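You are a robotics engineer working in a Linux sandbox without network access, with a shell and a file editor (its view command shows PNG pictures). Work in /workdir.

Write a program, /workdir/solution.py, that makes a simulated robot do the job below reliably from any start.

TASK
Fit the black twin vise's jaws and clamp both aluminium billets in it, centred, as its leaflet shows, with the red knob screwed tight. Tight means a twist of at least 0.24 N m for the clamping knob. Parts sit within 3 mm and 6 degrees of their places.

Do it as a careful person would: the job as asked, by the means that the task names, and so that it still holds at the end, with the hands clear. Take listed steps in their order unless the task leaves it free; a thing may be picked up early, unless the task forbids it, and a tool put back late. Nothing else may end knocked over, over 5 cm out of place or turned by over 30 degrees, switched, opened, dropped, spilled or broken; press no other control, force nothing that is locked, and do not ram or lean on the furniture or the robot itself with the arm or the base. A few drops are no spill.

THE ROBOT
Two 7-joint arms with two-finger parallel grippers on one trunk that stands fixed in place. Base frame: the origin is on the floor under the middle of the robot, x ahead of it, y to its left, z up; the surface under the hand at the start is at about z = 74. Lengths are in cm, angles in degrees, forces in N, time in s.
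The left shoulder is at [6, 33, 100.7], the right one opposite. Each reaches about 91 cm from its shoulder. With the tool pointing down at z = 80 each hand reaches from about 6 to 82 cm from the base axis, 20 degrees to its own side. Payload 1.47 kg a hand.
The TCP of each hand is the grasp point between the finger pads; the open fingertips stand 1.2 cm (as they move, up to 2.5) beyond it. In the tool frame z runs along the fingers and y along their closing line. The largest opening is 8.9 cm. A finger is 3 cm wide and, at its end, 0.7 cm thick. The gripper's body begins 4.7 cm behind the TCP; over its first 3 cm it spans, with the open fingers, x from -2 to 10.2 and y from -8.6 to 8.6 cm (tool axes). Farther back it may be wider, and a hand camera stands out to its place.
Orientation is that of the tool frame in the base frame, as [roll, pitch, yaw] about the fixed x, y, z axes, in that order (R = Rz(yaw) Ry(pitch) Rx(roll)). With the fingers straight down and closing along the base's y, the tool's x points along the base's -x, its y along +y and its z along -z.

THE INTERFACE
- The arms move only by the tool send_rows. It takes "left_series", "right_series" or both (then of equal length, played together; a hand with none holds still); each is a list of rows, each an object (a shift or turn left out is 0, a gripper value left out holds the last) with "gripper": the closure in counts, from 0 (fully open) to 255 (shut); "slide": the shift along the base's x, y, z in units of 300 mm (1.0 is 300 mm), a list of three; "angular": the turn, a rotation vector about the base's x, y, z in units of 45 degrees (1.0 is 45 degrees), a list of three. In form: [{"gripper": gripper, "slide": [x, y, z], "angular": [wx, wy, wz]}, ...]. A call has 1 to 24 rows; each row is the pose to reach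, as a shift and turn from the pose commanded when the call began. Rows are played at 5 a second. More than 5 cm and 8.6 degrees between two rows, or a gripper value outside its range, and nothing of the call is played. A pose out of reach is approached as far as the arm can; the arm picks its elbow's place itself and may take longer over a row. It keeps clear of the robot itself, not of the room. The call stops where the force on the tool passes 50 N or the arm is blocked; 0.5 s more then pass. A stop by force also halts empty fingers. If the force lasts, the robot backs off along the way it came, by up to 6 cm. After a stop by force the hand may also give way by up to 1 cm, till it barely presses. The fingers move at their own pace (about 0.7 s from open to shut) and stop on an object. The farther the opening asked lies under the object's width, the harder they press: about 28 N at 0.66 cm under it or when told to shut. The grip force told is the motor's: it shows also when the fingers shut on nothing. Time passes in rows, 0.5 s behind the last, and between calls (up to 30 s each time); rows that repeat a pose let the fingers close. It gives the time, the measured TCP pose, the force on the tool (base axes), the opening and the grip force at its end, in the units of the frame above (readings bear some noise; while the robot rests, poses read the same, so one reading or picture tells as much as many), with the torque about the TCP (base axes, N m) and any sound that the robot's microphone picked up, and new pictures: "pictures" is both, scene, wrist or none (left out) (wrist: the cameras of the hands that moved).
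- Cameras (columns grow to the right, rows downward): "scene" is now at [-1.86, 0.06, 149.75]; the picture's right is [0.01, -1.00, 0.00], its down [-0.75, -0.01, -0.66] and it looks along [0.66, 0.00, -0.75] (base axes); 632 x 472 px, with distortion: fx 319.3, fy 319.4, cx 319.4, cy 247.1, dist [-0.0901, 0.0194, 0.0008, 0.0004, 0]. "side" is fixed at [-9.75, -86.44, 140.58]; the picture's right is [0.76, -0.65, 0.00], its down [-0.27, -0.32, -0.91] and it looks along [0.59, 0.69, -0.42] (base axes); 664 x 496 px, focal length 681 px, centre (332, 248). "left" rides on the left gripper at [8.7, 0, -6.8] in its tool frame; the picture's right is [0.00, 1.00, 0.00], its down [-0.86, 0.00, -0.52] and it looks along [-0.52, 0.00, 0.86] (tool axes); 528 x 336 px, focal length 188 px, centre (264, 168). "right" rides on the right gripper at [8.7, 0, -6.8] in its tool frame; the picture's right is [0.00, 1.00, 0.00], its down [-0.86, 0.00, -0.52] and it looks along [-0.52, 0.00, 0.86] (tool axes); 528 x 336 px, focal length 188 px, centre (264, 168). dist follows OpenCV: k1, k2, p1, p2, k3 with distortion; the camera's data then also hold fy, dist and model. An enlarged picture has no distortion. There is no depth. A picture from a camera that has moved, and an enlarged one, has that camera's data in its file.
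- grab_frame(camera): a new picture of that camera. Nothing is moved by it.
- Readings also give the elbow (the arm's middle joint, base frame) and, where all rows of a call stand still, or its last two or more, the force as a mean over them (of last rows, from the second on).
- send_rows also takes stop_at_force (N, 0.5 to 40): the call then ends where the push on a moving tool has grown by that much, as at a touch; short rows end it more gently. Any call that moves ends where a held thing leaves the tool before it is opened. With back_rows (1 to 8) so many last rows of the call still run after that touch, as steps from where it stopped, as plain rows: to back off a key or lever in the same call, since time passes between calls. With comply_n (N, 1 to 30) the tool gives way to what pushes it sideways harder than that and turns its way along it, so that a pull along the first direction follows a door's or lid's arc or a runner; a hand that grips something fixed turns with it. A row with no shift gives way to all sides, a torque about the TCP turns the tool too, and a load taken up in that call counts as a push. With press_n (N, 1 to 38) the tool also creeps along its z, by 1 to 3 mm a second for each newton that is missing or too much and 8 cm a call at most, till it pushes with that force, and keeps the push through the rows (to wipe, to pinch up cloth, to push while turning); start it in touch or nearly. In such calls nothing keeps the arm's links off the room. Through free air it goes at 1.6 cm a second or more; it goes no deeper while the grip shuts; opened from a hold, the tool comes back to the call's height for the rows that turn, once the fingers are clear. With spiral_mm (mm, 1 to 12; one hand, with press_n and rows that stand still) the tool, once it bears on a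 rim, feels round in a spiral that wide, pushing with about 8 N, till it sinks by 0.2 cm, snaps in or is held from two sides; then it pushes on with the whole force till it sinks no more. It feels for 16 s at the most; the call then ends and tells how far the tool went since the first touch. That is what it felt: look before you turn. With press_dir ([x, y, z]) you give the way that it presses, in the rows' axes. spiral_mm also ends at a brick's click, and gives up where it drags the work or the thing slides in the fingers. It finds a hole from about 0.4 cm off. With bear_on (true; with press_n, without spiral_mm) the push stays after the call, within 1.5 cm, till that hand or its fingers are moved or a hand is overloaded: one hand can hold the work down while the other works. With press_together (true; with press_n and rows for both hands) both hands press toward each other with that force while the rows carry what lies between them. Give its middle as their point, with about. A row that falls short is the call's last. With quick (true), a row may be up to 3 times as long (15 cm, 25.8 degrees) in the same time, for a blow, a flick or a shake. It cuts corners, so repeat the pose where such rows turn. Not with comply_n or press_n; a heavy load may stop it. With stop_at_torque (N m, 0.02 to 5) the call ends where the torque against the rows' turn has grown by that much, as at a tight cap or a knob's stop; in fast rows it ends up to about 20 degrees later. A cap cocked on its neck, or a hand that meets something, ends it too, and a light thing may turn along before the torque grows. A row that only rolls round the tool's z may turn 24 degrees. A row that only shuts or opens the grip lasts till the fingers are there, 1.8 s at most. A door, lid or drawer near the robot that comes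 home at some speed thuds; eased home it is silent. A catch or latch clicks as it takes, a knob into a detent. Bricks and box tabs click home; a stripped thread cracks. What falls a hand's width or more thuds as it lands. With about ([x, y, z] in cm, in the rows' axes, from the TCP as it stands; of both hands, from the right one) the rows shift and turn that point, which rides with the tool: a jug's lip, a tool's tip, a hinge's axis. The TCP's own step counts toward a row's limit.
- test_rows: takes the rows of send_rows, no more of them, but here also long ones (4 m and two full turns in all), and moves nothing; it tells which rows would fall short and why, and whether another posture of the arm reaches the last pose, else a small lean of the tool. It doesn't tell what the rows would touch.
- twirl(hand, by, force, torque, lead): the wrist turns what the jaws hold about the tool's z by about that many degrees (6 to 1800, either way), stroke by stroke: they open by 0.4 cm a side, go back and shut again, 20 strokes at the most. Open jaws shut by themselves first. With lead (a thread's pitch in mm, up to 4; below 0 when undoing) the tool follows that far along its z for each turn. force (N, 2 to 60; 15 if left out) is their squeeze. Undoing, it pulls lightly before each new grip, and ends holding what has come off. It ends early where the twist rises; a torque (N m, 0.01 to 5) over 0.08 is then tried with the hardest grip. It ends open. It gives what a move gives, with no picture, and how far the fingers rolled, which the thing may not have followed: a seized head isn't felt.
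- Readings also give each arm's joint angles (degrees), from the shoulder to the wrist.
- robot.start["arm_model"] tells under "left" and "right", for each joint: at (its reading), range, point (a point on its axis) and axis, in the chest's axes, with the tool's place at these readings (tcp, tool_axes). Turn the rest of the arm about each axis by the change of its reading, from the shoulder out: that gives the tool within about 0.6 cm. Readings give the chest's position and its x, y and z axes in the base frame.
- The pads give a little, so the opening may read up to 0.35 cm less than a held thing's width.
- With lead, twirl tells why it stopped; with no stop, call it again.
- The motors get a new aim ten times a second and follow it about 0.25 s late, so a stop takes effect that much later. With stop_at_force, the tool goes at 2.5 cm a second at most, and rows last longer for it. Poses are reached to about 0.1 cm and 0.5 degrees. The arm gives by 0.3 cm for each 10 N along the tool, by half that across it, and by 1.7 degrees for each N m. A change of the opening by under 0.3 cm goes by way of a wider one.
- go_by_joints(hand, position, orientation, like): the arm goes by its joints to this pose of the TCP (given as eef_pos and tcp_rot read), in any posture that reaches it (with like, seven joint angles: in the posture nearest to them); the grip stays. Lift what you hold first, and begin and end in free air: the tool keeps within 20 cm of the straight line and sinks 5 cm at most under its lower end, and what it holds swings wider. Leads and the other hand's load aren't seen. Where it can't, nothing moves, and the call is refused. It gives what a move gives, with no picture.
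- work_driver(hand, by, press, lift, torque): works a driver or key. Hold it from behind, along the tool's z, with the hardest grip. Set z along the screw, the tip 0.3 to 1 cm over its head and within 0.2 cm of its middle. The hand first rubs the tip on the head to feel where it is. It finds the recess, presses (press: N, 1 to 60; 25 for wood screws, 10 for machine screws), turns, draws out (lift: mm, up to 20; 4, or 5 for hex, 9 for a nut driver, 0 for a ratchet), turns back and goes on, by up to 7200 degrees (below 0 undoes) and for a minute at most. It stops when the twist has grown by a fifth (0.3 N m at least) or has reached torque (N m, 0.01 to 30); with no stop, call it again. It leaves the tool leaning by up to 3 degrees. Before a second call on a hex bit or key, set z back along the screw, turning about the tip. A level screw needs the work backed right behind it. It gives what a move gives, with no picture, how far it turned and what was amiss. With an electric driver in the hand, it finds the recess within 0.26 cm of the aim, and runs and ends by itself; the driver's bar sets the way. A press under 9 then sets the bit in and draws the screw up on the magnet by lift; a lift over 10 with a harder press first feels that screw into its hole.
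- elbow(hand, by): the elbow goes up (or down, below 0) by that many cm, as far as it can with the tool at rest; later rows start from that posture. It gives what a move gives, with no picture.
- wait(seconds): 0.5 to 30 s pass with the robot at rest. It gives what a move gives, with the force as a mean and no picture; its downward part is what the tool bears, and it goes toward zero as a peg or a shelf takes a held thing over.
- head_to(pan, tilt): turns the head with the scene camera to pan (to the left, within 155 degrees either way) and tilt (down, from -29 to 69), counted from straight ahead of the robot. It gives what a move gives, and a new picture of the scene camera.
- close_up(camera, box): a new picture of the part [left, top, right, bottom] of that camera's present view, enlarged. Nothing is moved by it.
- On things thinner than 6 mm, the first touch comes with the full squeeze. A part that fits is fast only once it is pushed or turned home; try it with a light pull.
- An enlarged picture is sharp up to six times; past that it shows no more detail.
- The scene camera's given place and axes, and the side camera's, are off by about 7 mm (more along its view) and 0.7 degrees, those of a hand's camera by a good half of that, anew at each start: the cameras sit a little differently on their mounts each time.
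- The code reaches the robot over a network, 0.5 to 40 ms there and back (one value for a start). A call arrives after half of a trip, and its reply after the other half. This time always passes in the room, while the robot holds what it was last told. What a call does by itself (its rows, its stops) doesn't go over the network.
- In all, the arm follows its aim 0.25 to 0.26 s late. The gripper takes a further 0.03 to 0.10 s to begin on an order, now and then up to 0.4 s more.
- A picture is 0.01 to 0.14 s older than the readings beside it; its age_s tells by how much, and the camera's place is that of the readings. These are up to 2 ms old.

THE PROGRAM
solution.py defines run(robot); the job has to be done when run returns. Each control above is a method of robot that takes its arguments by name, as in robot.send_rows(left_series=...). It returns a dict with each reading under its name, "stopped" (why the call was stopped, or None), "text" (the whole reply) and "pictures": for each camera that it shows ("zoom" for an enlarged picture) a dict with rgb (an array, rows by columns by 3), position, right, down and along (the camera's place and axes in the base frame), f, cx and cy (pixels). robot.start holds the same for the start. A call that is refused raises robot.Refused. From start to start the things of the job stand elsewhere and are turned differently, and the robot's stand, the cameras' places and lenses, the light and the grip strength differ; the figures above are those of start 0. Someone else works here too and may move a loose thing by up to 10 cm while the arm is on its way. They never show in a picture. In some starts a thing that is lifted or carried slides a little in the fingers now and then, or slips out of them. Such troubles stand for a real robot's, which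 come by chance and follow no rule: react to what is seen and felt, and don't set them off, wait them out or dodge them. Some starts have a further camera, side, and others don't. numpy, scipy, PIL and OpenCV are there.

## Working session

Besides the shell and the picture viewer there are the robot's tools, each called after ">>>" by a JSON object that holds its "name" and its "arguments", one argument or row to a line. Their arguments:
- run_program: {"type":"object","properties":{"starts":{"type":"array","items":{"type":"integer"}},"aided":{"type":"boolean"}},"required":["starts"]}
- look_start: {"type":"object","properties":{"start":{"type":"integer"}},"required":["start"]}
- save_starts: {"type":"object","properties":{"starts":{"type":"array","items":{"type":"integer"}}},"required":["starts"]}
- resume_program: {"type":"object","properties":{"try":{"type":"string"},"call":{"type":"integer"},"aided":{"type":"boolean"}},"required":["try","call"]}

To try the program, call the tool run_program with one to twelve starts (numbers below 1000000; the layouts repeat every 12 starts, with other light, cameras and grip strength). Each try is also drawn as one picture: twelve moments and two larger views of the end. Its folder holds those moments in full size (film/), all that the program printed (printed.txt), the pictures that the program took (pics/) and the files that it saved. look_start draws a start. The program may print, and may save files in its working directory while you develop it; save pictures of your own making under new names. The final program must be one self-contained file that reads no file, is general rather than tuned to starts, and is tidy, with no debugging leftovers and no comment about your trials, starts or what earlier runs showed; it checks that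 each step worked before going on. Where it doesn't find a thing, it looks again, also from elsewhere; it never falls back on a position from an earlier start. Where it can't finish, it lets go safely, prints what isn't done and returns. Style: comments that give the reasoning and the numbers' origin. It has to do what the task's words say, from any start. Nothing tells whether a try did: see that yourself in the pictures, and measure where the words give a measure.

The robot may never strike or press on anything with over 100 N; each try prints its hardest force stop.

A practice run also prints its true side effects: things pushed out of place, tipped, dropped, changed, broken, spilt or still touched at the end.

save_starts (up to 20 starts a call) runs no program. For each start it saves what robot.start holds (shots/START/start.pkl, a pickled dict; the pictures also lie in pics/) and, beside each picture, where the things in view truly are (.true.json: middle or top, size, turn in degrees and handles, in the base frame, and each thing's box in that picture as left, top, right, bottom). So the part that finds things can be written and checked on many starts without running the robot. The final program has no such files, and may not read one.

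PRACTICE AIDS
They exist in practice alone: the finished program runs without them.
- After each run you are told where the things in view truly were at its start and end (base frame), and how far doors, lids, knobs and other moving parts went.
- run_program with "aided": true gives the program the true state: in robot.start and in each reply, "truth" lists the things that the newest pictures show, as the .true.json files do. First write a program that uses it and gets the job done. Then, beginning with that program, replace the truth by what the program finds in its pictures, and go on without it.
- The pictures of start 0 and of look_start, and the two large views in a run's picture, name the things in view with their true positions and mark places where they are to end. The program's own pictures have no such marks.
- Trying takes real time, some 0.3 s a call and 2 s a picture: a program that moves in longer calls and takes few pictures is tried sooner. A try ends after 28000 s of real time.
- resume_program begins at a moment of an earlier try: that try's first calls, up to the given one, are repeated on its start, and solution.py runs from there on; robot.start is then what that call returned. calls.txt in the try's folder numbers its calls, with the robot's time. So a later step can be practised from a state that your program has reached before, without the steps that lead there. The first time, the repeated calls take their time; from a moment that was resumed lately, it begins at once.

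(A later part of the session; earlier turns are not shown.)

```bash
cd /workdir && wc -l src/*.py && cat build.py && cat src/10_geometry.py src/20_shapes.py
```

```text
   90 src/10_geometry.py
  175 src/20_shapes.py
  144 src/30_vision.py
  104 src/40_finding.py
   40 src/45_calibration.py
   89 src/50_relief.py
  137 src/60_grasps.py
  203 src/70_robot.py
   40 src/75_dev.py
  172 src/80_bench.py
  210 src/90_job.py
 1404 total
#!/usr/bin/env python3
"""build.py [final]: concatenates src/*.py. Lines ending in '# DEV' and src/*_dev.py are left out of the final."""
import glob,sys,re
final='final' in sys.argv
parts=[]
for f in sorted(glob.glob('/workdir/src/*.py')):
    if final and f.endswith('_dev.py'): continue
    t=open(f).read()
    if final: t=''.join(l for l in t.splitlines(True) if not l.rstrip().endswith('# DEV'))
    parts.append(t.strip('\n'))
s='\n\n\n'.join(parts)+'\n'
s=s.replace('"""\n\n\nfrom copy','"""\n\nfrom copy')
open('/workdir/tools/sol.py','w').write(s)
if 'lib' not in sys.argv: open('/workdir/solution.py','w').write(s)
compile(s,'solution.py','exec'); print(len(s.splitlines()),'lines')
from copy import copy
from itertools import product

import cv2
import numpy as np
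from numpy.linalg import inv, norm
from scipy import ndimage
from scipy.optimize import least_squares
from scipy.spatial import ConvexHull, cKDTree
from scipy.spatial.transform import Rotation


class Setback(Exception):
    """A step did not work; it may after another look."""


class GiveUp(Exception):
    """The job cannot go on."""


# ---------------------------------------------------------------------------
# Poses: 4 x 4 matrices, in cm; angles in degrees
# ---------------------------------------------------------------------------

UP = np.array([0.0, 0.0, 1.0])


def turn(vector):
    return cv2.Rodrigues(np.radians(np.asarray(vector, float)))[0]


def frame(place=(0, 0, 0), axes=np.eye(3)):
    pose = np.eye(4)
    pose[:3, :3], pose[:3, 3] = axes, place
    return pose


def level(x=0.0, y=0.0, z=0.0, yaw=0.0):
    return frame((x, y, z), turn(UP * yaw))


def about(point, vector):
    return frame(point, turn(vector)) @ frame(-point)


def swing(start, end):
    """The shortest turn that takes one unit vector onto another."""
    axis = np.cross(start, end) + (0, 1e-9, 0)
    return axis / norm(axis) * np.degrees(np.arctan2(norm(axis), start @ end))


def raised(pose, height):
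    return level(z=height) @ pose


def apply(pose, points):
    return np.asarray(points) @ pose[:3, :3].T + pose[:3, 3]


def nudged(pose, step, axes=np.eye(3)):
    """The pose shifted by step[:3] and turned in place by step[3:], both in these axes."""
    return frame(pose[:3, 3] + axes @ step[:3], turn(axes @ step[3:]) @ pose[:3, :3])


def offset(start, end):
    """The step that nudges start onto end."""
    spin = Rotation.from_matrix(end[:3, :3] @ start[:3, :3].T).as_rotvec(degrees=True)
    return np.r_[end[:3, 3] - start[:3, 3], spin]


def bearing(vector):
    return np.degrees(np.arctan2(vector[1], vector[0]))


def slant(vector):
    """The angle of a unit vector from straight up."""
    return np.degrees(np.arccos(np.clip(vector[2], -1, 1)))


def wrap(angle):
    return (angle + 180) % 360 - 180


def span(reach, step):
    count = round(reach / step)
    return np.arange(-count, count + 1) * step


def grid(*ticks):
    return np.stack(np.meshgrid(*ticks, indexing="ij"), -1).astype(float)
# ---------------------------------------------------------------------------
# The kit. All sizes were measured in close-ups from the hand cameras.
# ---------------------------------------------------------------------------

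class Shape:
    """A rigid thing: the edges that show in pictures, and the convex lumps it is made of."""

    def __init__(self, name):
        self.name = name
        self.edges = np.zeros((0, 2, 3))  # short pieces, each matched on its own
        self.hulls, self.lumps = [], []   # a lump is kept as its bounding planes
        self.corners = np.zeros((0, 3))

    def line(self, start, end, piece=0.7):
        points = np.linspace(start, end, max(round(norm(np.subtract(end, start)) / piece), 1) + 1)
        self.edges = np.r_[self.edges, np.stack([points[:-1], points[1:]], 1)]

    def loop(self, points, piece=0.7):
        for start, end in zip(points, np.roll(points, -1, 0)):
            self.line(start, end, piece)

    def lump(self, *rings):
        self.hulls.append(ConvexHull(np.concatenate(rings)))
        self.lumps.append(np.unique(self.hulls[-1].equations.round(6), axis=0))
        self.corners = np.r_[self.corners, self.hulls[-1].points]

    @property
    def middle(self):
        return (self.corners.max(0) + self.corners.min(0)) / 2

    def lumps_at(self, pose):
        return [planes @ inv(pose) for planes in self.lumps]

    def skin(self, spacing):
        """Points all over the surface."""
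        points = [self.corners]
        for hull in self.hulls:
            for a, b, c in hull.points[hull.simplices]:
                ticks = np.linspace(0, 1, int(2 * max(norm(b - a), norm(c - a)) / spacing) + 2)
                shares = grid(ticks, ticks).reshape(-1, 2)
                points.append(a + shares[shares.sum(1) < 1.0001] @ [b - a, c - a])
        points = np.concatenate(points)
        return points[np.unique((points / spacing).round(), axis=0, return_index=True)[1]]


def circle(x, y, z, radius, count=12):
    """A polygon whose sides run along this circle on average."""
    angles = np.arange(count) * 2 * np.pi / count
    radius /= np.cos(np.pi / count) ** (2 / 3)
    return np.c_[x + radius * np.cos(angles), y + radius * np.sin(angles), np.full(count, z)]


def oblong(x, y, z):
    return np.array([[-x, -y, z], [x, -y, z], [x, y, z], [-x, y, z]], float)


def block(*ranges):
    return grid(*ranges).reshape(-1, 3)


def bar(name, length, outline, pieces, holes=()):
    """A part with one (x, z) outline all along y; its origin is under the middle of its top."""
    shape = Shape(name)
    near, far = (np.insert(np.array(outline, float), 1, y, axis=1) for y in (-length / 2, length / 2))
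    shape.loop(near)
    shape.loop(far)
    for start, end in zip(near, far):
        shape.line(start, end)
    for piece in pieces:
        shape.lump(near[piece], far[piece])
    for (x, y, radius), z in product(holes, (0, near[:, 2].max())):
        shape.loop(circle(x, y, z, radius, 10))
    return shape


def knob_shape():
    shape = Shape("clamping knob")
    for z, radius, count in ((3.7, 0.43, 10), (3.62, 1.77, 20), (2.15, 1.8, 20), (0.3, 1.25, 12)):
        shape.loop(circle(0, 0, z, radius, count))
    for low, high, radius in ((2.15, 3.7, 1.75), (0.3, 2.2, 0.8), (0, 0.3, 1.24)):
        shape.lump(circle(0, 0, low, radius, 20), circle(0, 0, high, radius, 20))
    return shape


def vise_shape():
    """The origin is the middle of the bed, x runs along it."""
    shape = Shape("vise")
    shape.loop(oblong(11, 4.2, 0), 1.0)
    shape.lump(oblong(11, 4.2, 0), oblong(11, 4.2, -4.4))
    half = np.array([(10.4, -5.55), (12.69, -2.95), (12.69, 2.95), (10.4, 5.55)])
    flange = np.insert(np.r_[half, -half], 2, -4.4, axis=1)
    shape.loop(flange, 3.0)
    shape.lump(flange, flange * [1, 1, 0] - UP * BED_HEIGHT)
    # The rim of the pocket that takes the sliding jaws.
    shape.loop(oblong(3.96, 4.2, 0.45), 1.0)
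    shape.loop(oblong(3.46, 3.56, 0.45), 1.0)
    for side in (-1, 1):
        shape.lump(block((-3.96, 3.96), (3.56 * side, 4.2 * side), (0, 0.45)))
        shape.lump(block((3.46 * side, 3.96 * side), (-4.2, 4.2), (0, 0.45)))
    # Dowel pins, stud and the collar at the stud's foot.
    for x, y, top in [(x, y, PIN_TOP) for x in (-9.1, 9.1) for y in (-2, 2)] + [(0, 0, STUD_TOP)]:
        shape.loop(circle(x, y, top - 0.12, 0.4))
        shape.lump(circle(x, y, 0, 0.39), circle(x, y, top - 0.12, 0.39), circle(x, y, top, 0.27))
    shape.loop(circle(0, 0, 0.29, 0.7))
    return shape


BED_HEIGHT, PIN_TOP, STUD_TOP = 6.0, 1.48, 4.42
VISE = vise_shape()
# The jaws have their ledges toward +x.
STEPPED = [[0, 1, 2, 3], [0, 3, 4, 5]]
FIXED = bar("fixed jaw", 7, [(-1.5, 0), (2.05, 0), (2.05, 1.4), (1.5, 1.4), (1.5, 2.2), (-1.5, 2.2)],
            STEPPED, holes=[(-0.1, -2, 0.43), (-0.1, 2, 0.43)])
SLIDING = bar("sliding jaw", 7, [(-1.3, 0), (1.2, 0), (1.2, 1.4), (0.74, 1.4), (0.74, 2.2), (-0.74, 2.2)],
              STEPPED)
BILLET = bar("aluminium billet", 7, [(-2.25, 0), (2.25, 0), (2.25, 3.5), (-2.25, 3.5)], [[0, 1, 2, 3]])
WEDGE = bar("brass wedge", 5, [(-0.9, 0), (0.9, 0), (1.4, 2.05), (1.4, 3.2), (-1.4, 3.2), (-1.4, 2.05)],
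            [[0, 1, 2, 3, 4, 5]], holes=[(0, 0, 0.47)])
KNOB = knob_shape()
SAME_AFTER = {FIXED: 360, SLIDING: 360, BILLET: 180, WEDGE: 180, KNOB: 15}  # degrees about z


def twins(shape):
    """The moves, in its own frame, that leave a part as it was."""
    moves = [level(yaw=yaw) for yaw in range(0, 360, SAME_AFTER[shape])]
    if shape is BILLET:
        moves += [move @ about(shape.middle, (0, 180, 0)) for move in moves]
    return moves


def mismatch(shape, pose, other):
    """The step from a part's pose to the nearest twin of another, in the part's axes."""
    steps = [offset(np.eye(4), inv(pose) @ other @ twin) for twin in twins(shape)]
    return min(steps, key=norm) * [1, 1, 1, 1, 1, shape is not KNOB]


def upright(shape, pose):
    return any(slant((pose @ twin)[:, 2]) < 20 for twin in twins(shape))


def rests(shape):
    """The different ways in which a part can lie on the plane z = 0, upright first."""
    planes = np.unique(ConvexHull(shape.corners).equations.round(4), axis=0)
    weight, found = shape.skin(0.3).mean(0), []
    for plane in planes[np.argsort(planes[:, 2])]:
        down, height = plane[:3], -plane @ np.r_[weight, 1]
        steady = (planes @ np.r_[weight + height * down, 1]).max() < 0.01
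        if steady and all(-(rest @ twin)[2, :3] @ down < 0.95 for rest in found for twin in twins(shape)):
            found.append(frame(UP * height, turn(swing(down, -UP))) @ frame(-weight))
    return found


class Seat:
    """A part's place in the vise.

    entry is how far above it the part meets its first guide, proud how far above it the part may come
    to bear and still be past that guide.
    """

    def __init__(self, shape, pose, entry, proud):
        self.shape, self.pose, self.entry, self.proud = shape, pose, entry, proud


def both_ends(shape, pose, entry, proud):
    return [Seat(shape, level(yaw=yaw) @ pose, entry, proud) for yaw in (0, 180)]


# The leaflet's steps. The fixed jaws go over the pins, the sliding jaws between the rim and the collar
# (0.29 high), the billets between the jaws' lips. The wedge need not go all the way: the knob drives it
# home. The knob's thread takes 0.26 under the stud's top, and is tight six turns lower.
STEPS = [both_ends(FIXED, level(x=-9.0), PIN_TOP, 0.25),
         both_ends(SLIDING, level(x=2.16), 0.45, 0.16),
         both_ends(BILLET, level(x=5.13, z=1.4), 0.8, 0.25),
         [Seat(WEDGE, level(z=0.5), STUD_TOP, 0.5)],
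         [Seat(KNOB, level(z=3.4), STUD_TOP - 3.4, 0.92)]]
```

```bash
cd /workdir && cat src/30_vision.py src/40_finding.py
```

```text
# ---------------------------------------------------------------------------
# Measuring: a shape's edges are laid onto the edges in pictures
# ---------------------------------------------------------------------------

class View:
    """A picture without distortion, and where its camera was."""

    def __init__(self, rgb, focal, centre, pose):
        self.rgb, self.focal, self.pose = rgb, focal, pose
        self.centre = np.array(centre) - 0.5  # counted from the first pixel's middle
        self.size = np.array(rgb.shape[1::-1])
        self.smooth = cv2.blur(rgb, (3, 3))
        # Square roots give the black parts' edges about the weight of the bright ones'.
        self.tones = cv2.GaussianBlur(np.sqrt((rgb + np.float32(10)) * 400), (0, 0), 0.8)

    def pixels(self, points):
        local = apply(inv(self.pose), points)
        return local[..., :2] / np.maximum(local[..., 2:], 0.01) * self.focal + self.centre

    def shows(self, pixels):
        return ((pixels > 3) & (pixels < self.size - 4)).all(-1)

    def scale(self, pose):
        """Pixels per cm at this pose."""
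        return self.focal / max((inv(self.pose) @ pose)[2, 3], 5.0)

    def box(self, points, margin):
        """The corners of the part of the picture that holds the points, at least 40 pixels across."""
        pixels = self.pixels(points)
        low = np.clip(pixels.min(0) - margin, 0, self.size - 40).astype(int)
        return low, np.clip(pixels.max(0) + margin, low + 40, self.size).astype(int)

    def cut(self, points, margin):
        low, high = self.box(points, margin)
        return View(self.rgb[low[1]:high[1], low[0]:high[0]], self.focal, self.centre + 0.5 - low, self.pose)


def sample(image, pixels):
    table = pixels.reshape(len(pixels), -1, 2).astype(np.float32)
    values = cv2.remap(image, table, None, cv2.INTER_LINEAR, borderMode=cv2.BORDER_REPLICATE)
    return values.reshape(pixels.shape[:-1] + image.shape[2:])


def hidden(points, eye, lumps):
    """Which of the points have one of the lumps between them and the eye."""
    covered = np.zeros(len(points), bool)
    for planes in lumps:
        height = points @ planes[:, :3].T + planes[:, 3] + 0.03  # a lump's own edges stay outside it
        climb = (eye - points) @ planes[:, :3].T
        climb[np.abs(climb) < 1e-9] = 1e-9
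        cut = -height / climb
        enter = np.where(climb < 0, cut, 0).max(1, initial=0)
        leave = np.where(climb > 0, cut, 1).min(1, initial=1)
        covered |= enter < leave
    return covered


def edges_in_sight(view, shape, pose, cover):
    """The edge pieces that the view shows: their middles (shape's frame), runs and normals (pixels)."""
    edges = apply(pose, shape.edges)
    ends = view.pixels(edges)
    runs = ends[:, 1] - ends[:, 0]
    seen = view.shows(ends.mean(1)) & (norm(runs, axis=1) > 1)
    seen &= ~hidden(edges.mean(1), view.pose[:3, 3], shape.lumps_at(pose) + list(cover))
    runs = runs[seen]
    return shape.edges[seen].mean(1), runs, runs[:, ::-1] * [1, -1] / norm(runs, axis=1, keepdims=True)


def search(view, shape, poses, shifts, blur, cover=()):
    """Of all these poses, each moved by all these shifts, the one whose edges agree best."""
    scale = view.scale(poses[0])
    view = view.cut(np.concatenate([apply(pose, shape.corners) for pose in poses]),
                    10 + 1.5 * scale * np.abs(shifts).max())
    tones = cv2.GaussianBlur(view.tones, (0, 0), max(blur * scale, 0.5))
    gain = max(blur * scale, 1.0) / 8
    across, down = (cv2.Sobel(tones, cv2.CV_32F, *way, scale=gain) for way in ((1, 0), (0, 1)))
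    # The gradient's doubled angle ignores which side is the brighter; its length levels off.
    xx, yy, xy = (across ** 2).sum(2), (down ** 2).sum(2), (across * down).sum(2)
    field = np.dstack([xx - yy, 2 * xy]) / (xx + yy + 25)[..., None]
    best = (-np.inf, poses[0])
    for pose in poses:
        points, _, normals = edges_in_sight(view, shape, pose, cover)
        if len(points):
            wanted = np.c_[normals[:, 0] ** 2 - normals[:, 1] ** 2, 2 * normals.prod(1)]
            found = sample(field, view.pixels(apply(pose, points) + shifts[:, None]))
            scores = np.maximum((found * wanted).sum(2), 0).sum(1)
            if scores.max() > best[0]:
                best = (scores.max(), frame(shifts[scores.argmax()]) @ pose)
    return best[1]


def match(view, shape, pose, cover, reach):
    """For each edge piece in sight, the likeliest picture edge within reach (pixels) across it."""
    points, runs, normals = edges_in_sight(view, shape, pose, cover)
    middles = view.pixels(apply(pose, points))
    if not len(points):
        return points, middles, normals, np.zeros(0)
    steps = span(reach + 1, 0.5)
    taps = (middles[:, None, None] + normals[:, None, None] * steps[:, None, None]
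            + runs[:, None, None] * np.linspace(-0.4, 0.4, 7)[:, None])
    profile = sample(view.tones, taps).mean(2)
    slope = norm(profile[:, 2:] - profile[:, :-2], axis=2)
    before, at, after, steps = slope[:, :-2], slope[:, 1:-1], slope[:, 2:], steps[2:-2]
    merit = ((at > before) & (at >= after)) * np.sqrt(at) * np.exp(-0.85 * (steps / reach) ** 2)
    pick = np.arange(len(points)), merit.argmax(1)
    before, at, after = before[pick], at[pick], after[pick]
    shift = steps[pick[1]] + 0.25 * np.clip((before - after) / (before - 2 * at + after - 1e-6), -1, 1)
    strength = (merit[pick] > 0) * at ** 2 / (at ** 2 + 4 ** 2)  # grain gives slopes of 1 to 2
    return points, middles + normals * shift[:, None], normals, strength


class Fit:
    """The pose near guess at which the shape's edges lie on those in the views.

    play is how far the guess may be off (three shifts and three turns, in these axes), reach how far
    edges are sought at first (cm), cover the lumps of other things that may hide it. Afterwards share
    tells what part of the edges in sight was found, and support how many pieces that is.
    """

    def __init__(self, views, shape, guess, play, reach, cover=(), axes=np.eye(3)):
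        step, prior = np.zeros(6), np.diag(np.array(play, float) ** -2)
        for shrink in (1, 0.7, 0.5, 0.35, 0.25, 0.1, 0):
            reaches = [max(max(reach * shrink, 0.07) * view.scale(guess), 2.5) for view in views]
            matches = [match(view, shape, nudged(guess, step, axes), cover, within)
                       for view, within in zip(views, reaches)]

            def misses(trial):
                pose = nudged(guess, trial, axes)
                return np.concatenate([((view.pixels(apply(pose, points)) - aims) * normals).sum(1)
                                       for view, (points, aims, normals, _) in zip(views, matches)])

            strength = np.concatenate([found[3] for found in matches])
            width = np.repeat(reaches, [len(found[3]) for found in matches]) / 2
            miss = misses(step)
            slopes = np.array([misses(step + 1e-3 * way) - miss for way in np.eye(6)]).T / 1e-3
            change = np.zeros(6)
            for _ in range(6):  # reweighted, so that wrong matches drop out
                weight = strength / (1 + ((miss + slopes @ change) / width) ** 2) ** 2
                firmness = slopes.T @ (slopes * (weight / width ** 2)[:, None]) + prior
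                change = -np.linalg.solve(firmness, slopes.T @ (weight / width ** 2 * miss) + prior @ step)
            step = step + change
        self.shape, self.pose, self.spread = shape, nudged(guess, step, axes), inv(firmness)
        self.support = (strength / (1 + ((miss + slopes @ change) / width) ** 4)).sum()
        self.share = self.support / max(len(strength), 15)
# ---------------------------------------------------------------------------
# Finding things in the head's view
# ---------------------------------------------------------------------------

TABLE_Z = 74.0                 # as the task gives it, until the vise has been measured
WORK_X, WORK_Y = (40, 100), (-52, 52)  # the part of the table that the hands reach

# What a part's upper faces look like beside the vise's bed, which takes out the light and the camera's
# cast: logarithms of brightness, of green over red and of blue over red.
LOOKS = {FIXED: (0.25, -0.08, -0.19), SLIDING: (0.9, -0.02, -0.09), BILLET: (1.25, -0.02, -0.12),
         WEDGE: (0.7, -0.24, -1.07), KNOB: (0.35, -1.09, -1.28)}

ON_TABLE = (1, 1, 0.03, 0.2, 0.2, 15)  # how a standing part's pose may differ from a guess


def work_area(z, step):
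    return grid(np.arange(*WORK_X, step), np.arange(*WORK_Y, step), [z])[:, :, 0]


def log_colours(rgb):
    logs = np.log(rgb + np.float32(4))
    return np.stack([logs.mean(-1), logs[..., 1] - logs[..., 0], logs[..., 2] - logs[..., 0]], -1)


def colours(view, points):
    return log_colours(sample(view.smooth, view.pixels(points)))


def bed_colour(view, vise):
    return np.median(colours(view, apply(vise, block(span(10, 0.5), span(3.5, 0.5), [0]))), 0)


def likeness(shades, shape, shine=0.3):
    """0 to 1. Brightness has the widest margin: metal changes with the angle that it is seen at."""
    margin = np.array([shine, 0.08, 0.12]) + 0.12 * np.abs(LOOKS[shape]) * [0, 1, 1]
    return np.exp(-0.5 * (((shades - LOOKS[shape]) / margin) ** 2).sum(-1))


def patches(image, cells, size, count):
    """Level poses at which a patch of this size stands out in the image laid over the cells."""
    step = cells[1, 0, 0] - cells[0, 0, 0]
    around = grid(*[span(max(size) / 2 + 2.5, step)] * 2, [0])[:, :, 0]
    yaws, answers = np.arange(0, 180, 10), []
    for yaw in yaws:
        beyond = (np.abs((around @ turn(UP * yaw))[..., :2]) - np.array(size) / 2).max(-1)
        inner, rim = beyond < 0, (beyond > 0) & (beyond < 1.2)
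        answers.append(cv2.filter2D(image.astype(np.float32), -1, inner / inner.sum() - 0.8 * rim / rim.sum()))
    best, way = np.max(answers, 0), np.argmax(answers, 0)
    peaks = np.argwhere((best == ndimage.maximum_filter(best, round(3 / step))) & (best > 0.15))
    peaks = sorted(map(tuple, peaks), key=lambda cell: -best[cell])
    return [level(*cells[cell], yaws[way[cell]]) for cell in peaks[:count]]


def find_vise(view):
    """The vise is the large thing that is much darker than the table; None if no such thing fits."""
    cells = work_area(TABLE_Z + BED_HEIGHT, 0.5)
    light, seen = colours(view, cells)[..., 0], view.shows(view.pixels(cells))
    fits = []
    for guess in patches(seen & (light < np.median(light[seen]) - 0.5), cells, (23, 13), 3):
        pose = search(view, VISE, [guess @ level(yaw=yaw) for yaw in span(15, 3)],
                      block(span(6, 0.25), span(6, 0.25), [0]), 0.12)
        fits.append(Fit([view], VISE, pose, (2, 2, 1, 0.7, 0.7, 5), 0.4))
    return max((fit for fit in fits if fit.share > 0.6), key=lambda fit: fit.support, default=None)


def top_of(shape):
    """The half sizes of a part's top, and its height."""
    height = shape.corners[:, 2].max()
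    return shape.corners[shape.corners[:, 2] > height - 0.01].max(0)


def stand_fit(view, shape, guess, doubt, bed, cover):
    """Fits a part that stands within doubt (cm) of the guess, a jaw either way round."""
    fits = []
    for flip in (0, 180) if shape in (FIXED, SLIDING) and slant(guess[:, 2]) < 5 else (0,):
        poses = [about(guess[:3, 3], UP * (flip + yaw)) @ guess for yaw in span(12, 4)]
        pose = search(view, shape, poses, block(span(doubt, 0.1), span(doubt, 0.1), [0]), 0.06, cover)
        fits.append(Fit([view], shape, pose, ON_TABLE, 0.2, cover))

    def evidence(fit):
        # A far ledge and a near foot can line up alike; both jaws' ledges are of the sliding jaw's steel.
        ledge = apply(fit.pose, block([shape.corners[:, 0].max() - 0.15], span(3, 0.3), [1.4]))
        return fit.support * (1 + 0.3 * likeness(colours(view, ledge) - bed, SLIDING, 1.0).mean())

    best = max(fits, key=evidence)
    best.others = [round(evidence(fit)) for fit in fits]  # DEV
    return best


def find_parts(view, shape, bed, table, cover):
    """What may be such a part standing on the table, each with its merit from 0 to 1."""
    x, y, height = top_of(shape)
    cells = work_area(table + height, 0.25)
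    alike = likeness(colours(view, cells) - bed, shape) * view.shows(view.pixels(cells))
    top = block(span(0.6, 0.2) * x, span(0.8, 0.1) * y, [height])
    found = []
    for guess in patches(alike, cells, (2 * x, 2 * y), 8):
        fit = stand_fit(view, shape, raised(guess, -height), 1.0, bed, cover)
        spots = apply(fit.pose, top)
        spots = spots[~hidden(spots, view.pose[:3, 3], cover)]
        if len(spots) > len(top) / 4:
            fit.merit = fit.share * likeness(colours(view, spots) - bed, shape).mean()
            found.append(fit)
    return found
```

```bash
cd /workdir && cat src/45_calibration.py src/50_relief.py src/60_grasps.py
```

```text
# ---------------------------------------------------------------------------
# Calibration: the cameras sit a little off their given places
# ---------------------------------------------------------------------------

class Calibration:
    """The vise's pose and each camera's true seat, from sightings of the vise from several sides.

    A hand camera's carrier is the tool as it reads; the head camera's is its given pose.
    """

    MOUNT_PLAY = np.repeat([0.5, 0.5], 3)       # cm and degrees, from the task's figures
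    CARRIER_PLAY = np.repeat([0.02, 0.06], 3)   # what the tool's readings miss of its pose
    EDGE_PLAY = np.array([0.01, 0.01, 0.03, 0.4, 0.4, 0.08])  # bevels and glints shift the edges

    def __init__(self, mounts):
        self.given, self.mounts = dict(mounts), dict(mounts)
        self.sightings, self.vise = [], None

    def add(self, camera, view, fit):
        lever = np.eye(6)
        carrier = view.pose @ inv(self.mounts[camera])
        lever[:3, 3:] = np.cross(np.eye(3), fit.pose[:3, 3] - carrier[:3, 3]).T * np.pi / 180
        spread = fit.spread + np.diag(self.EDGE_PLAY ** 2) + lever @ np.diag(self.CARRIER_PLAY ** 2) @ lever.T
        self.sightings.append((camera, carrier, inv(view.pose) @ fit.pose, inv(np.linalg.cholesky(spread))))

        def unpack(numbers):
            steps = numbers[4:].reshape(-1, 6)
            return level(*numbers[:4]), {name: nudged(self.given[name], step)
                                         for name, step in zip(self.given, steps)}

        def misses(numbers):
            vise, mounts = unpack(numbers)
            return np.concatenate([weight @ offset(vise, base @ mounts[name] @ seen)
                                   for name, base, seen, weight in self.sightings]
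                                  + list(numbers[4:].reshape(-1, 6) / self.MOUNT_PLAY))

        start = np.r_[fit.pose[:3, 3], bearing(fit.pose[:, 0]), np.zeros(6 * len(self.given))]
        answer = least_squares(misses, start, loss="soft_l1", f_scale=2)
        self.vise, self.mounts = unpack(answer.x)
        self.misses = np.abs(answer.fun[:6 * len(self.sightings)]).reshape(-1, 6).max(1)
# ---------------------------------------------------------------------------
# What is in the way: the height of everything on the table
# ---------------------------------------------------------------------------

CLUTTER_STEP = 0.5


def table_hues(view, bed, table):
    """The hues, beside the bed's, that cover a twentieth or more of the table near the robot."""
    cells = work_area(table, CLUTTER_STEP)
    near = view.shows(view.pixels(cells)) & (cells[..., 0] < np.mean(WORK_X))
    hues, found = (colours(view, cells) - bed)[near][:, 1:], []
    rest = hues
    while len(rest):
        tree = cKDTree(rest)
        counts = tree.query_ball_point(rest[::20], 0.05, return_length=True)
        if counts.max() < len(hues) / 20:
            break
        found.append(np.median(rest[tree.query_ball_point(rest[::20][counts.argmax()], 0.05)], 0))
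        rest = rest[norm(rest - found[-1], axis=1) > 0.12]
    return found


def bare_table(view, bed, hues):
    """Where the picture shows bare table, lit or shaded."""
    shades = log_colours(view.smooth) - bed
    bare = np.zeros(shades.shape[:2], bool)
    for hue in hues:
        bare |= (norm(shades[..., 1:] - hue, axis=-1) < 0.15) & (shades[..., 0] > -0.1)
    return cv2.morphologyEx(bare.astype(np.float32), cv2.MORPH_OPEN, np.ones((3, 3)))


def carve_clutter(views, masks, table, known):
    """How high other things than the known may stand: up to where a view looks past them at the table."""
    cells = work_area(table, CLUTTER_STEP)
    heights = np.zeros(cells.shape[:2], np.float32)
    taken = Relief(table, heights, known).lack(cells[:, :, None], 0.9) < 0.1
    for height in np.arange(0.5, 27):  # the leaflet, the tallest thing, is 27 cm high
        for view, mask in zip(views, masks):
            pixels = view.pixels(cells[taken] + UP * height)
            spots = np.clip(pixels.round(), 0, view.size - 1).astype(int)
            taken[taken] = ~(view.shows(pixels) & (mask[spots[:, 1], spots[:, 0]] > 0))
        heights[taken] = height + 1
    # Specks are grain; gaps come from glints and print in the table's colour.
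    heights = ndimage.grey_closing(heights * ndimage.binary_opening(heights > 0, np.ones((3, 3))), 9)
    # No view gets past the leaflets, but they lean back from their feet by 1 in 2.
    for before, row in zip(heights, heights[1:]):
        row[row > 20] = np.minimum(row, np.maximum(before, 3) + 2 * CLUTTER_STEP)[row > 20]
    return heights


class Relief:
    """A height map of the clutter and of things with known shapes, given as (shape, pose)."""

    STEP = 0.1
    CORNER = np.array([WORK_X[0], WORK_Y[0]]) - (CLUTTER_STEP - STEP) / 2

    def __init__(self, table, clutter, things):
        fine = round(CLUTTER_STEP / self.STEP)
        self.heights = (table + np.kron(clutter, np.ones((fine, fine)))).astype(np.float32)
        self.grown = {}
        for shape, pose in things:
            for hull, planes in zip(shape.hulls, shape.lumps_at(pose)):
                self.stamp(apply(pose, hull.points), planes)

    def cells(self, points):
        return tuple(np.clip((points[..., k] - float(self.CORNER[k])) / self.STEP + 0.5, 0,
                             self.heights.shape[k] - 1).astype(np.int32) for k in (0, 1))

    def stamp(self, corners, planes):
        rows, columns = (np.arange(ticks.min(), ticks.max() + 1) for ticks in self.cells(corners))
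        places = self.CORNER + self.STEP * grid(rows, columns)
        rise = np.where(np.abs(planes[:, 2]) < 1e-6, 1e-6, planes[:, 2])
        cuts = -(places @ planes[:, :2].T + planes[:, 3]) / rise
        top, bottom = cuts[..., rise > 0].min(-1), cuts[..., rise < 0].max(-1)
        patch = np.ix_(rows, columns)
        self.heights[patch] = np.where(top > bottom, np.maximum(top, self.heights[patch]), self.heights[patch])

    def lack(self, points, margin):
        """How far each set of points is under the top of something within margin of it."""
        if margin not in self.grown:
            disc = norm(grid(*[span(margin, self.STEP)] * 2), axis=-1) < margin + self.STEP / 2
            self.grown[margin] = cv2.dilate(self.heights, disc.astype(np.uint8))
        return (self.grown[margin][self.cells(points)] - points[..., 2]).max(-1)

    def room(self, points, table):
        """The distance from each point to the nearest thing, or to the rim of the work area."""
        bare = np.pad(self.heights[1:-1, 1:-1] < table + 0.2, 1).astype(np.uint8)
        return self.STEP * cv2.distanceTransform(bare, cv2.DIST_L2, 5)[self.cells(points)]
# ---------------------------------------------------------------------------
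# Choosing grasps
# ---------------------------------------------------------------------------

FULL_GAP = 8.9
SLACK = 0.9        # how much wider than a part the fingers come and go
SQUEEZE = 1.0      # how much narrower than a part they are told to be: their full force
PAD = (1.6, 4.0)   # half width and length
ARM_REACH = 63.8   # shoulder to wrist joint, 1 cm short of the stretched arm
CAMERA_MOUNT = frame((8.65, 0, -6.78), turn((0, -31.15, 0)) @ turn((0, 0, 90)))


def tip_length(gap):
    """How far the fingertips stand beyond the TCP: the fingers swing on links 5.5 cm long."""
    return np.sqrt(5.5 ** 2 - (gap / 2 - 0.9) ** 2) - 3.0


def hand_shape(gap, slack=0.0):
    """The room that the hand takes, in the tool frame, as it opens from gap by slack."""
    shape, tip, inner, outer = Shape("hand"), tip_length(gap), gap / 2, (gap + slack) / 2
    for side in (-1, 1):
        def layer(width, thickness, back):
            return block((-width, width), (side * inner, side * (outer + thickness)), [tip - back])

        shape.lump(layer(PAD[0], 0.7, 0), layer(1.0, 1.4, 0.4), layer(PAD[0], 1.9, 4.0),
                   layer(PAD[0], 1.9, 5.5), layer(0.9, 3.3, 5.5), layer(0.9, 4.2, 7.5))
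    shape.lump(oblong(2.6, 5.2, -4.7), oblong(3.6, 5.2, -9))
    shape.lump(block((7.5, 11.2), (-1.6, 1.6), (-9, -6.1)))    # camera
    shape.lump(block((-5.5, -3), (-1.8, 1.8), (-13, -8.8)))    # box on the back
    return shape


def arm_stretch(tools, shoulder):
    """For tool poses: the wrist joint's distance from the shoulder, and the last joint's angle.

    The wrist joint lies 24.7 cm behind the TCP and 7.6 cm beside the tool's axis (arm_model); the last
    joint reads 0 with the camera facing away from the shoulder.
    """
    x, y, z, place = (tools[..., :3, k] for k in range(4))
    out = place - 24.7 * z - shoulder
    ahead, aside, along = ((out * axis).sum(-1) for axis in (x, y, z))
    return np.hypot(along, np.hypot(ahead, aside) - 7.6), np.degrees(np.arctan2(aside, ahead))


class Grasps:
    """Ways to hold a shape: the tool's poses in the part's frame, the widths held and their costs."""

    # By the ends, both pads bear fully. Across, a ledge or a slope leaves them less.
    ACROSS = {FIXED: 1.5, SLIDING: 5.0, BILLET: 0.0, WEDGE: 0.5, KNOB: 0.0}
    # The soft pads also hold a part that is a little askew, and each 5 degrees reach 2 cm farther.
    CANTS = (0, -4, 4, -8, 8)

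    def __init__(self, shape):
        self.shape, self.hands = shape, {}
        skin = shape.skin(0.2)
        cants = [(frame(axes=turn((cant, 0, 0))), 0.08 * cant ** 2) for cant in self.CANTS]
        rows = []
        for yaw in range(0, SAME_AFTER[shape], 90):
            closing = turn(UP * yaw)[:, 0]
            depths = skin @ closing
            width = round(np.ptp(depths), 1)
            faces = skin[depths > depths.max() - 0.25], skin[depths < depths.min() + 0.25]
            centre = np.r_[shape.middle[:2], np.mean([face[:, 2].mean() for face in faces])]
            extra = self.ACROSS[shape] * (yaw % 180 == 0)
            self.hands[width] = hand_shape(width, SLACK).skin(0.6).astype(np.float32)
            for lean in range(0, 180 if shape is BILLET else 360, 10):  # the billet's twins give the rest
                ahead = turn(closing * lean) @ -UP
                axes = np.c_[np.cross(closing, ahead), closing, ahead]
                local = [(face - centre) @ axes for face in faces]
                nearest = ((skin - centre) @ ahead).min()
                for aside, tip in product(span(0 if shape is KNOB else 1.5, 0.5), np.arange(-2, 2, 0.25)):
                    # Skin points on the pads, at 0.04 square cm each.
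                    area = 0.04 * min(((abs(face[:, 0] - aside) < PAD[0]) & (face[:, 2] < tip)
                                       & (face[:, 2] > tip - PAD[1])).sum() for face in local)
                    back = tip - tip_length(width)
                    if area > 2.5 and back - nearest < 3.8:  # the palm is 4.7 cm behind the TCP
                        pose = frame(centre + axes @ (aside, 0, back), axes)
                        cost = extra + 8 / area + abs(aside) + 2 * max(0.4 - tip, 0)
                        rows += [(pose @ cant, width, cost + price) for cant, price in cants]
        self.poses, self.widths, self.costs = map(np.array, zip(*rows))

    def pruned(self, possible):
        """The square grasps, and those canted ones that are possible where the square one is not."""
        possible = possible.reshape(-1, len(self.CANTS))
        kept = ((possible & ~possible[:, :1]) | (np.array(self.CANTS) == 0)).ravel()
        few = copy(self)
        few.poses, few.widths, few.costs = self.poses[kept], self.widths[kept], self.costs[kept]
        return few

    def only(self, pose, gap):
        """The one grasp that a hand already has."""
        one = copy(self)
        one.poses, one.costs = pose[None], np.zeros(1)
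        one.widths = self.widths[[np.abs(self.widths - gap).argmin()]]
        return one

    def at(self, pose, rise, relief, shoulders):
        """What each grasp costs each hand more with the part at this pose; infinite if it cannot be."""
        tools = pose @ self.poses
        lean = slant(-tools[:, :3, 2].T)
        costs = []
        for shoulder in shoulders:
            stretch, roll = arm_stretch(raised(tools, rise), shoulder)
            cost = 0.5 * np.maximum(stretch - ARM_REACH + 1.5, 0) + np.maximum(abs(roll) - 120, 0) / 30
            costs.append(np.where((stretch < ARM_REACH) & (abs(roll) < 155) & (lean < 56), cost, np.inf))
        # Leaning costs, and more so with the camera on the low side, where it sees little.
        common = (lean / 30) ** 2 + 2 * np.maximum(-tools[:, 2, 0], 0)
        for width, skin in self.hands.items():
            reached = np.flatnonzero((self.widths == width) & np.isfinite(costs).any(0))
            for first in range(0, len(reached), 200):
                tried = reached[first:first + 200]
                moves = tools[tried, :3].astype(np.float32)
                points = (moves[:, :, :3] @ skin.T + moves[:, :, 3:]).transpose(0, 2, 1)
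                # Margins of one, three and six times the error in a measured place.
                for margin, above, price in ((0.15, 0.2, np.inf), (0.4, 0.3, 4.0), (0.9, 0.3, 1.0)):
                    common[tried] += np.where(relief.lack(points, margin) > -above, price, 0)
        return costs + common


class Stop:
    """A place for a part, which the hand reaches from rise above, and what each grasp costs there."""

    def __init__(self, grasps, pose, rise, relief, shoulders, seat=None):
        self.seat, self.poses = seat, [pose @ twin for twin in twins(grasps.shape)]
        costs = [grasps.at(like, rise, relief, shoulders) for like in self.poses]
        self.costs, self.choice = np.min(costs, 0), np.argmin(costs, 0)


class Leg:
    """The best way for one hand to bring a part from one stop to another, from which the rest costs onward."""

    def __init__(self, grasps, start, end, onward):
        costs = grasps.costs + start.costs + end.costs
        best = self.hand, index = np.unravel_index(costs.argmin(), costs.shape)
        self.start, self.end = start.poses[start.choice[best]], end.poses[end.choice[best]]
        self.grasp, self.width, self.seat = grasps.poses[index], grasps.widths[index], end.seat
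        self.cost = costs[best] + 0.08 * norm((self.end - self.start)[:2, 3]) + onward
```

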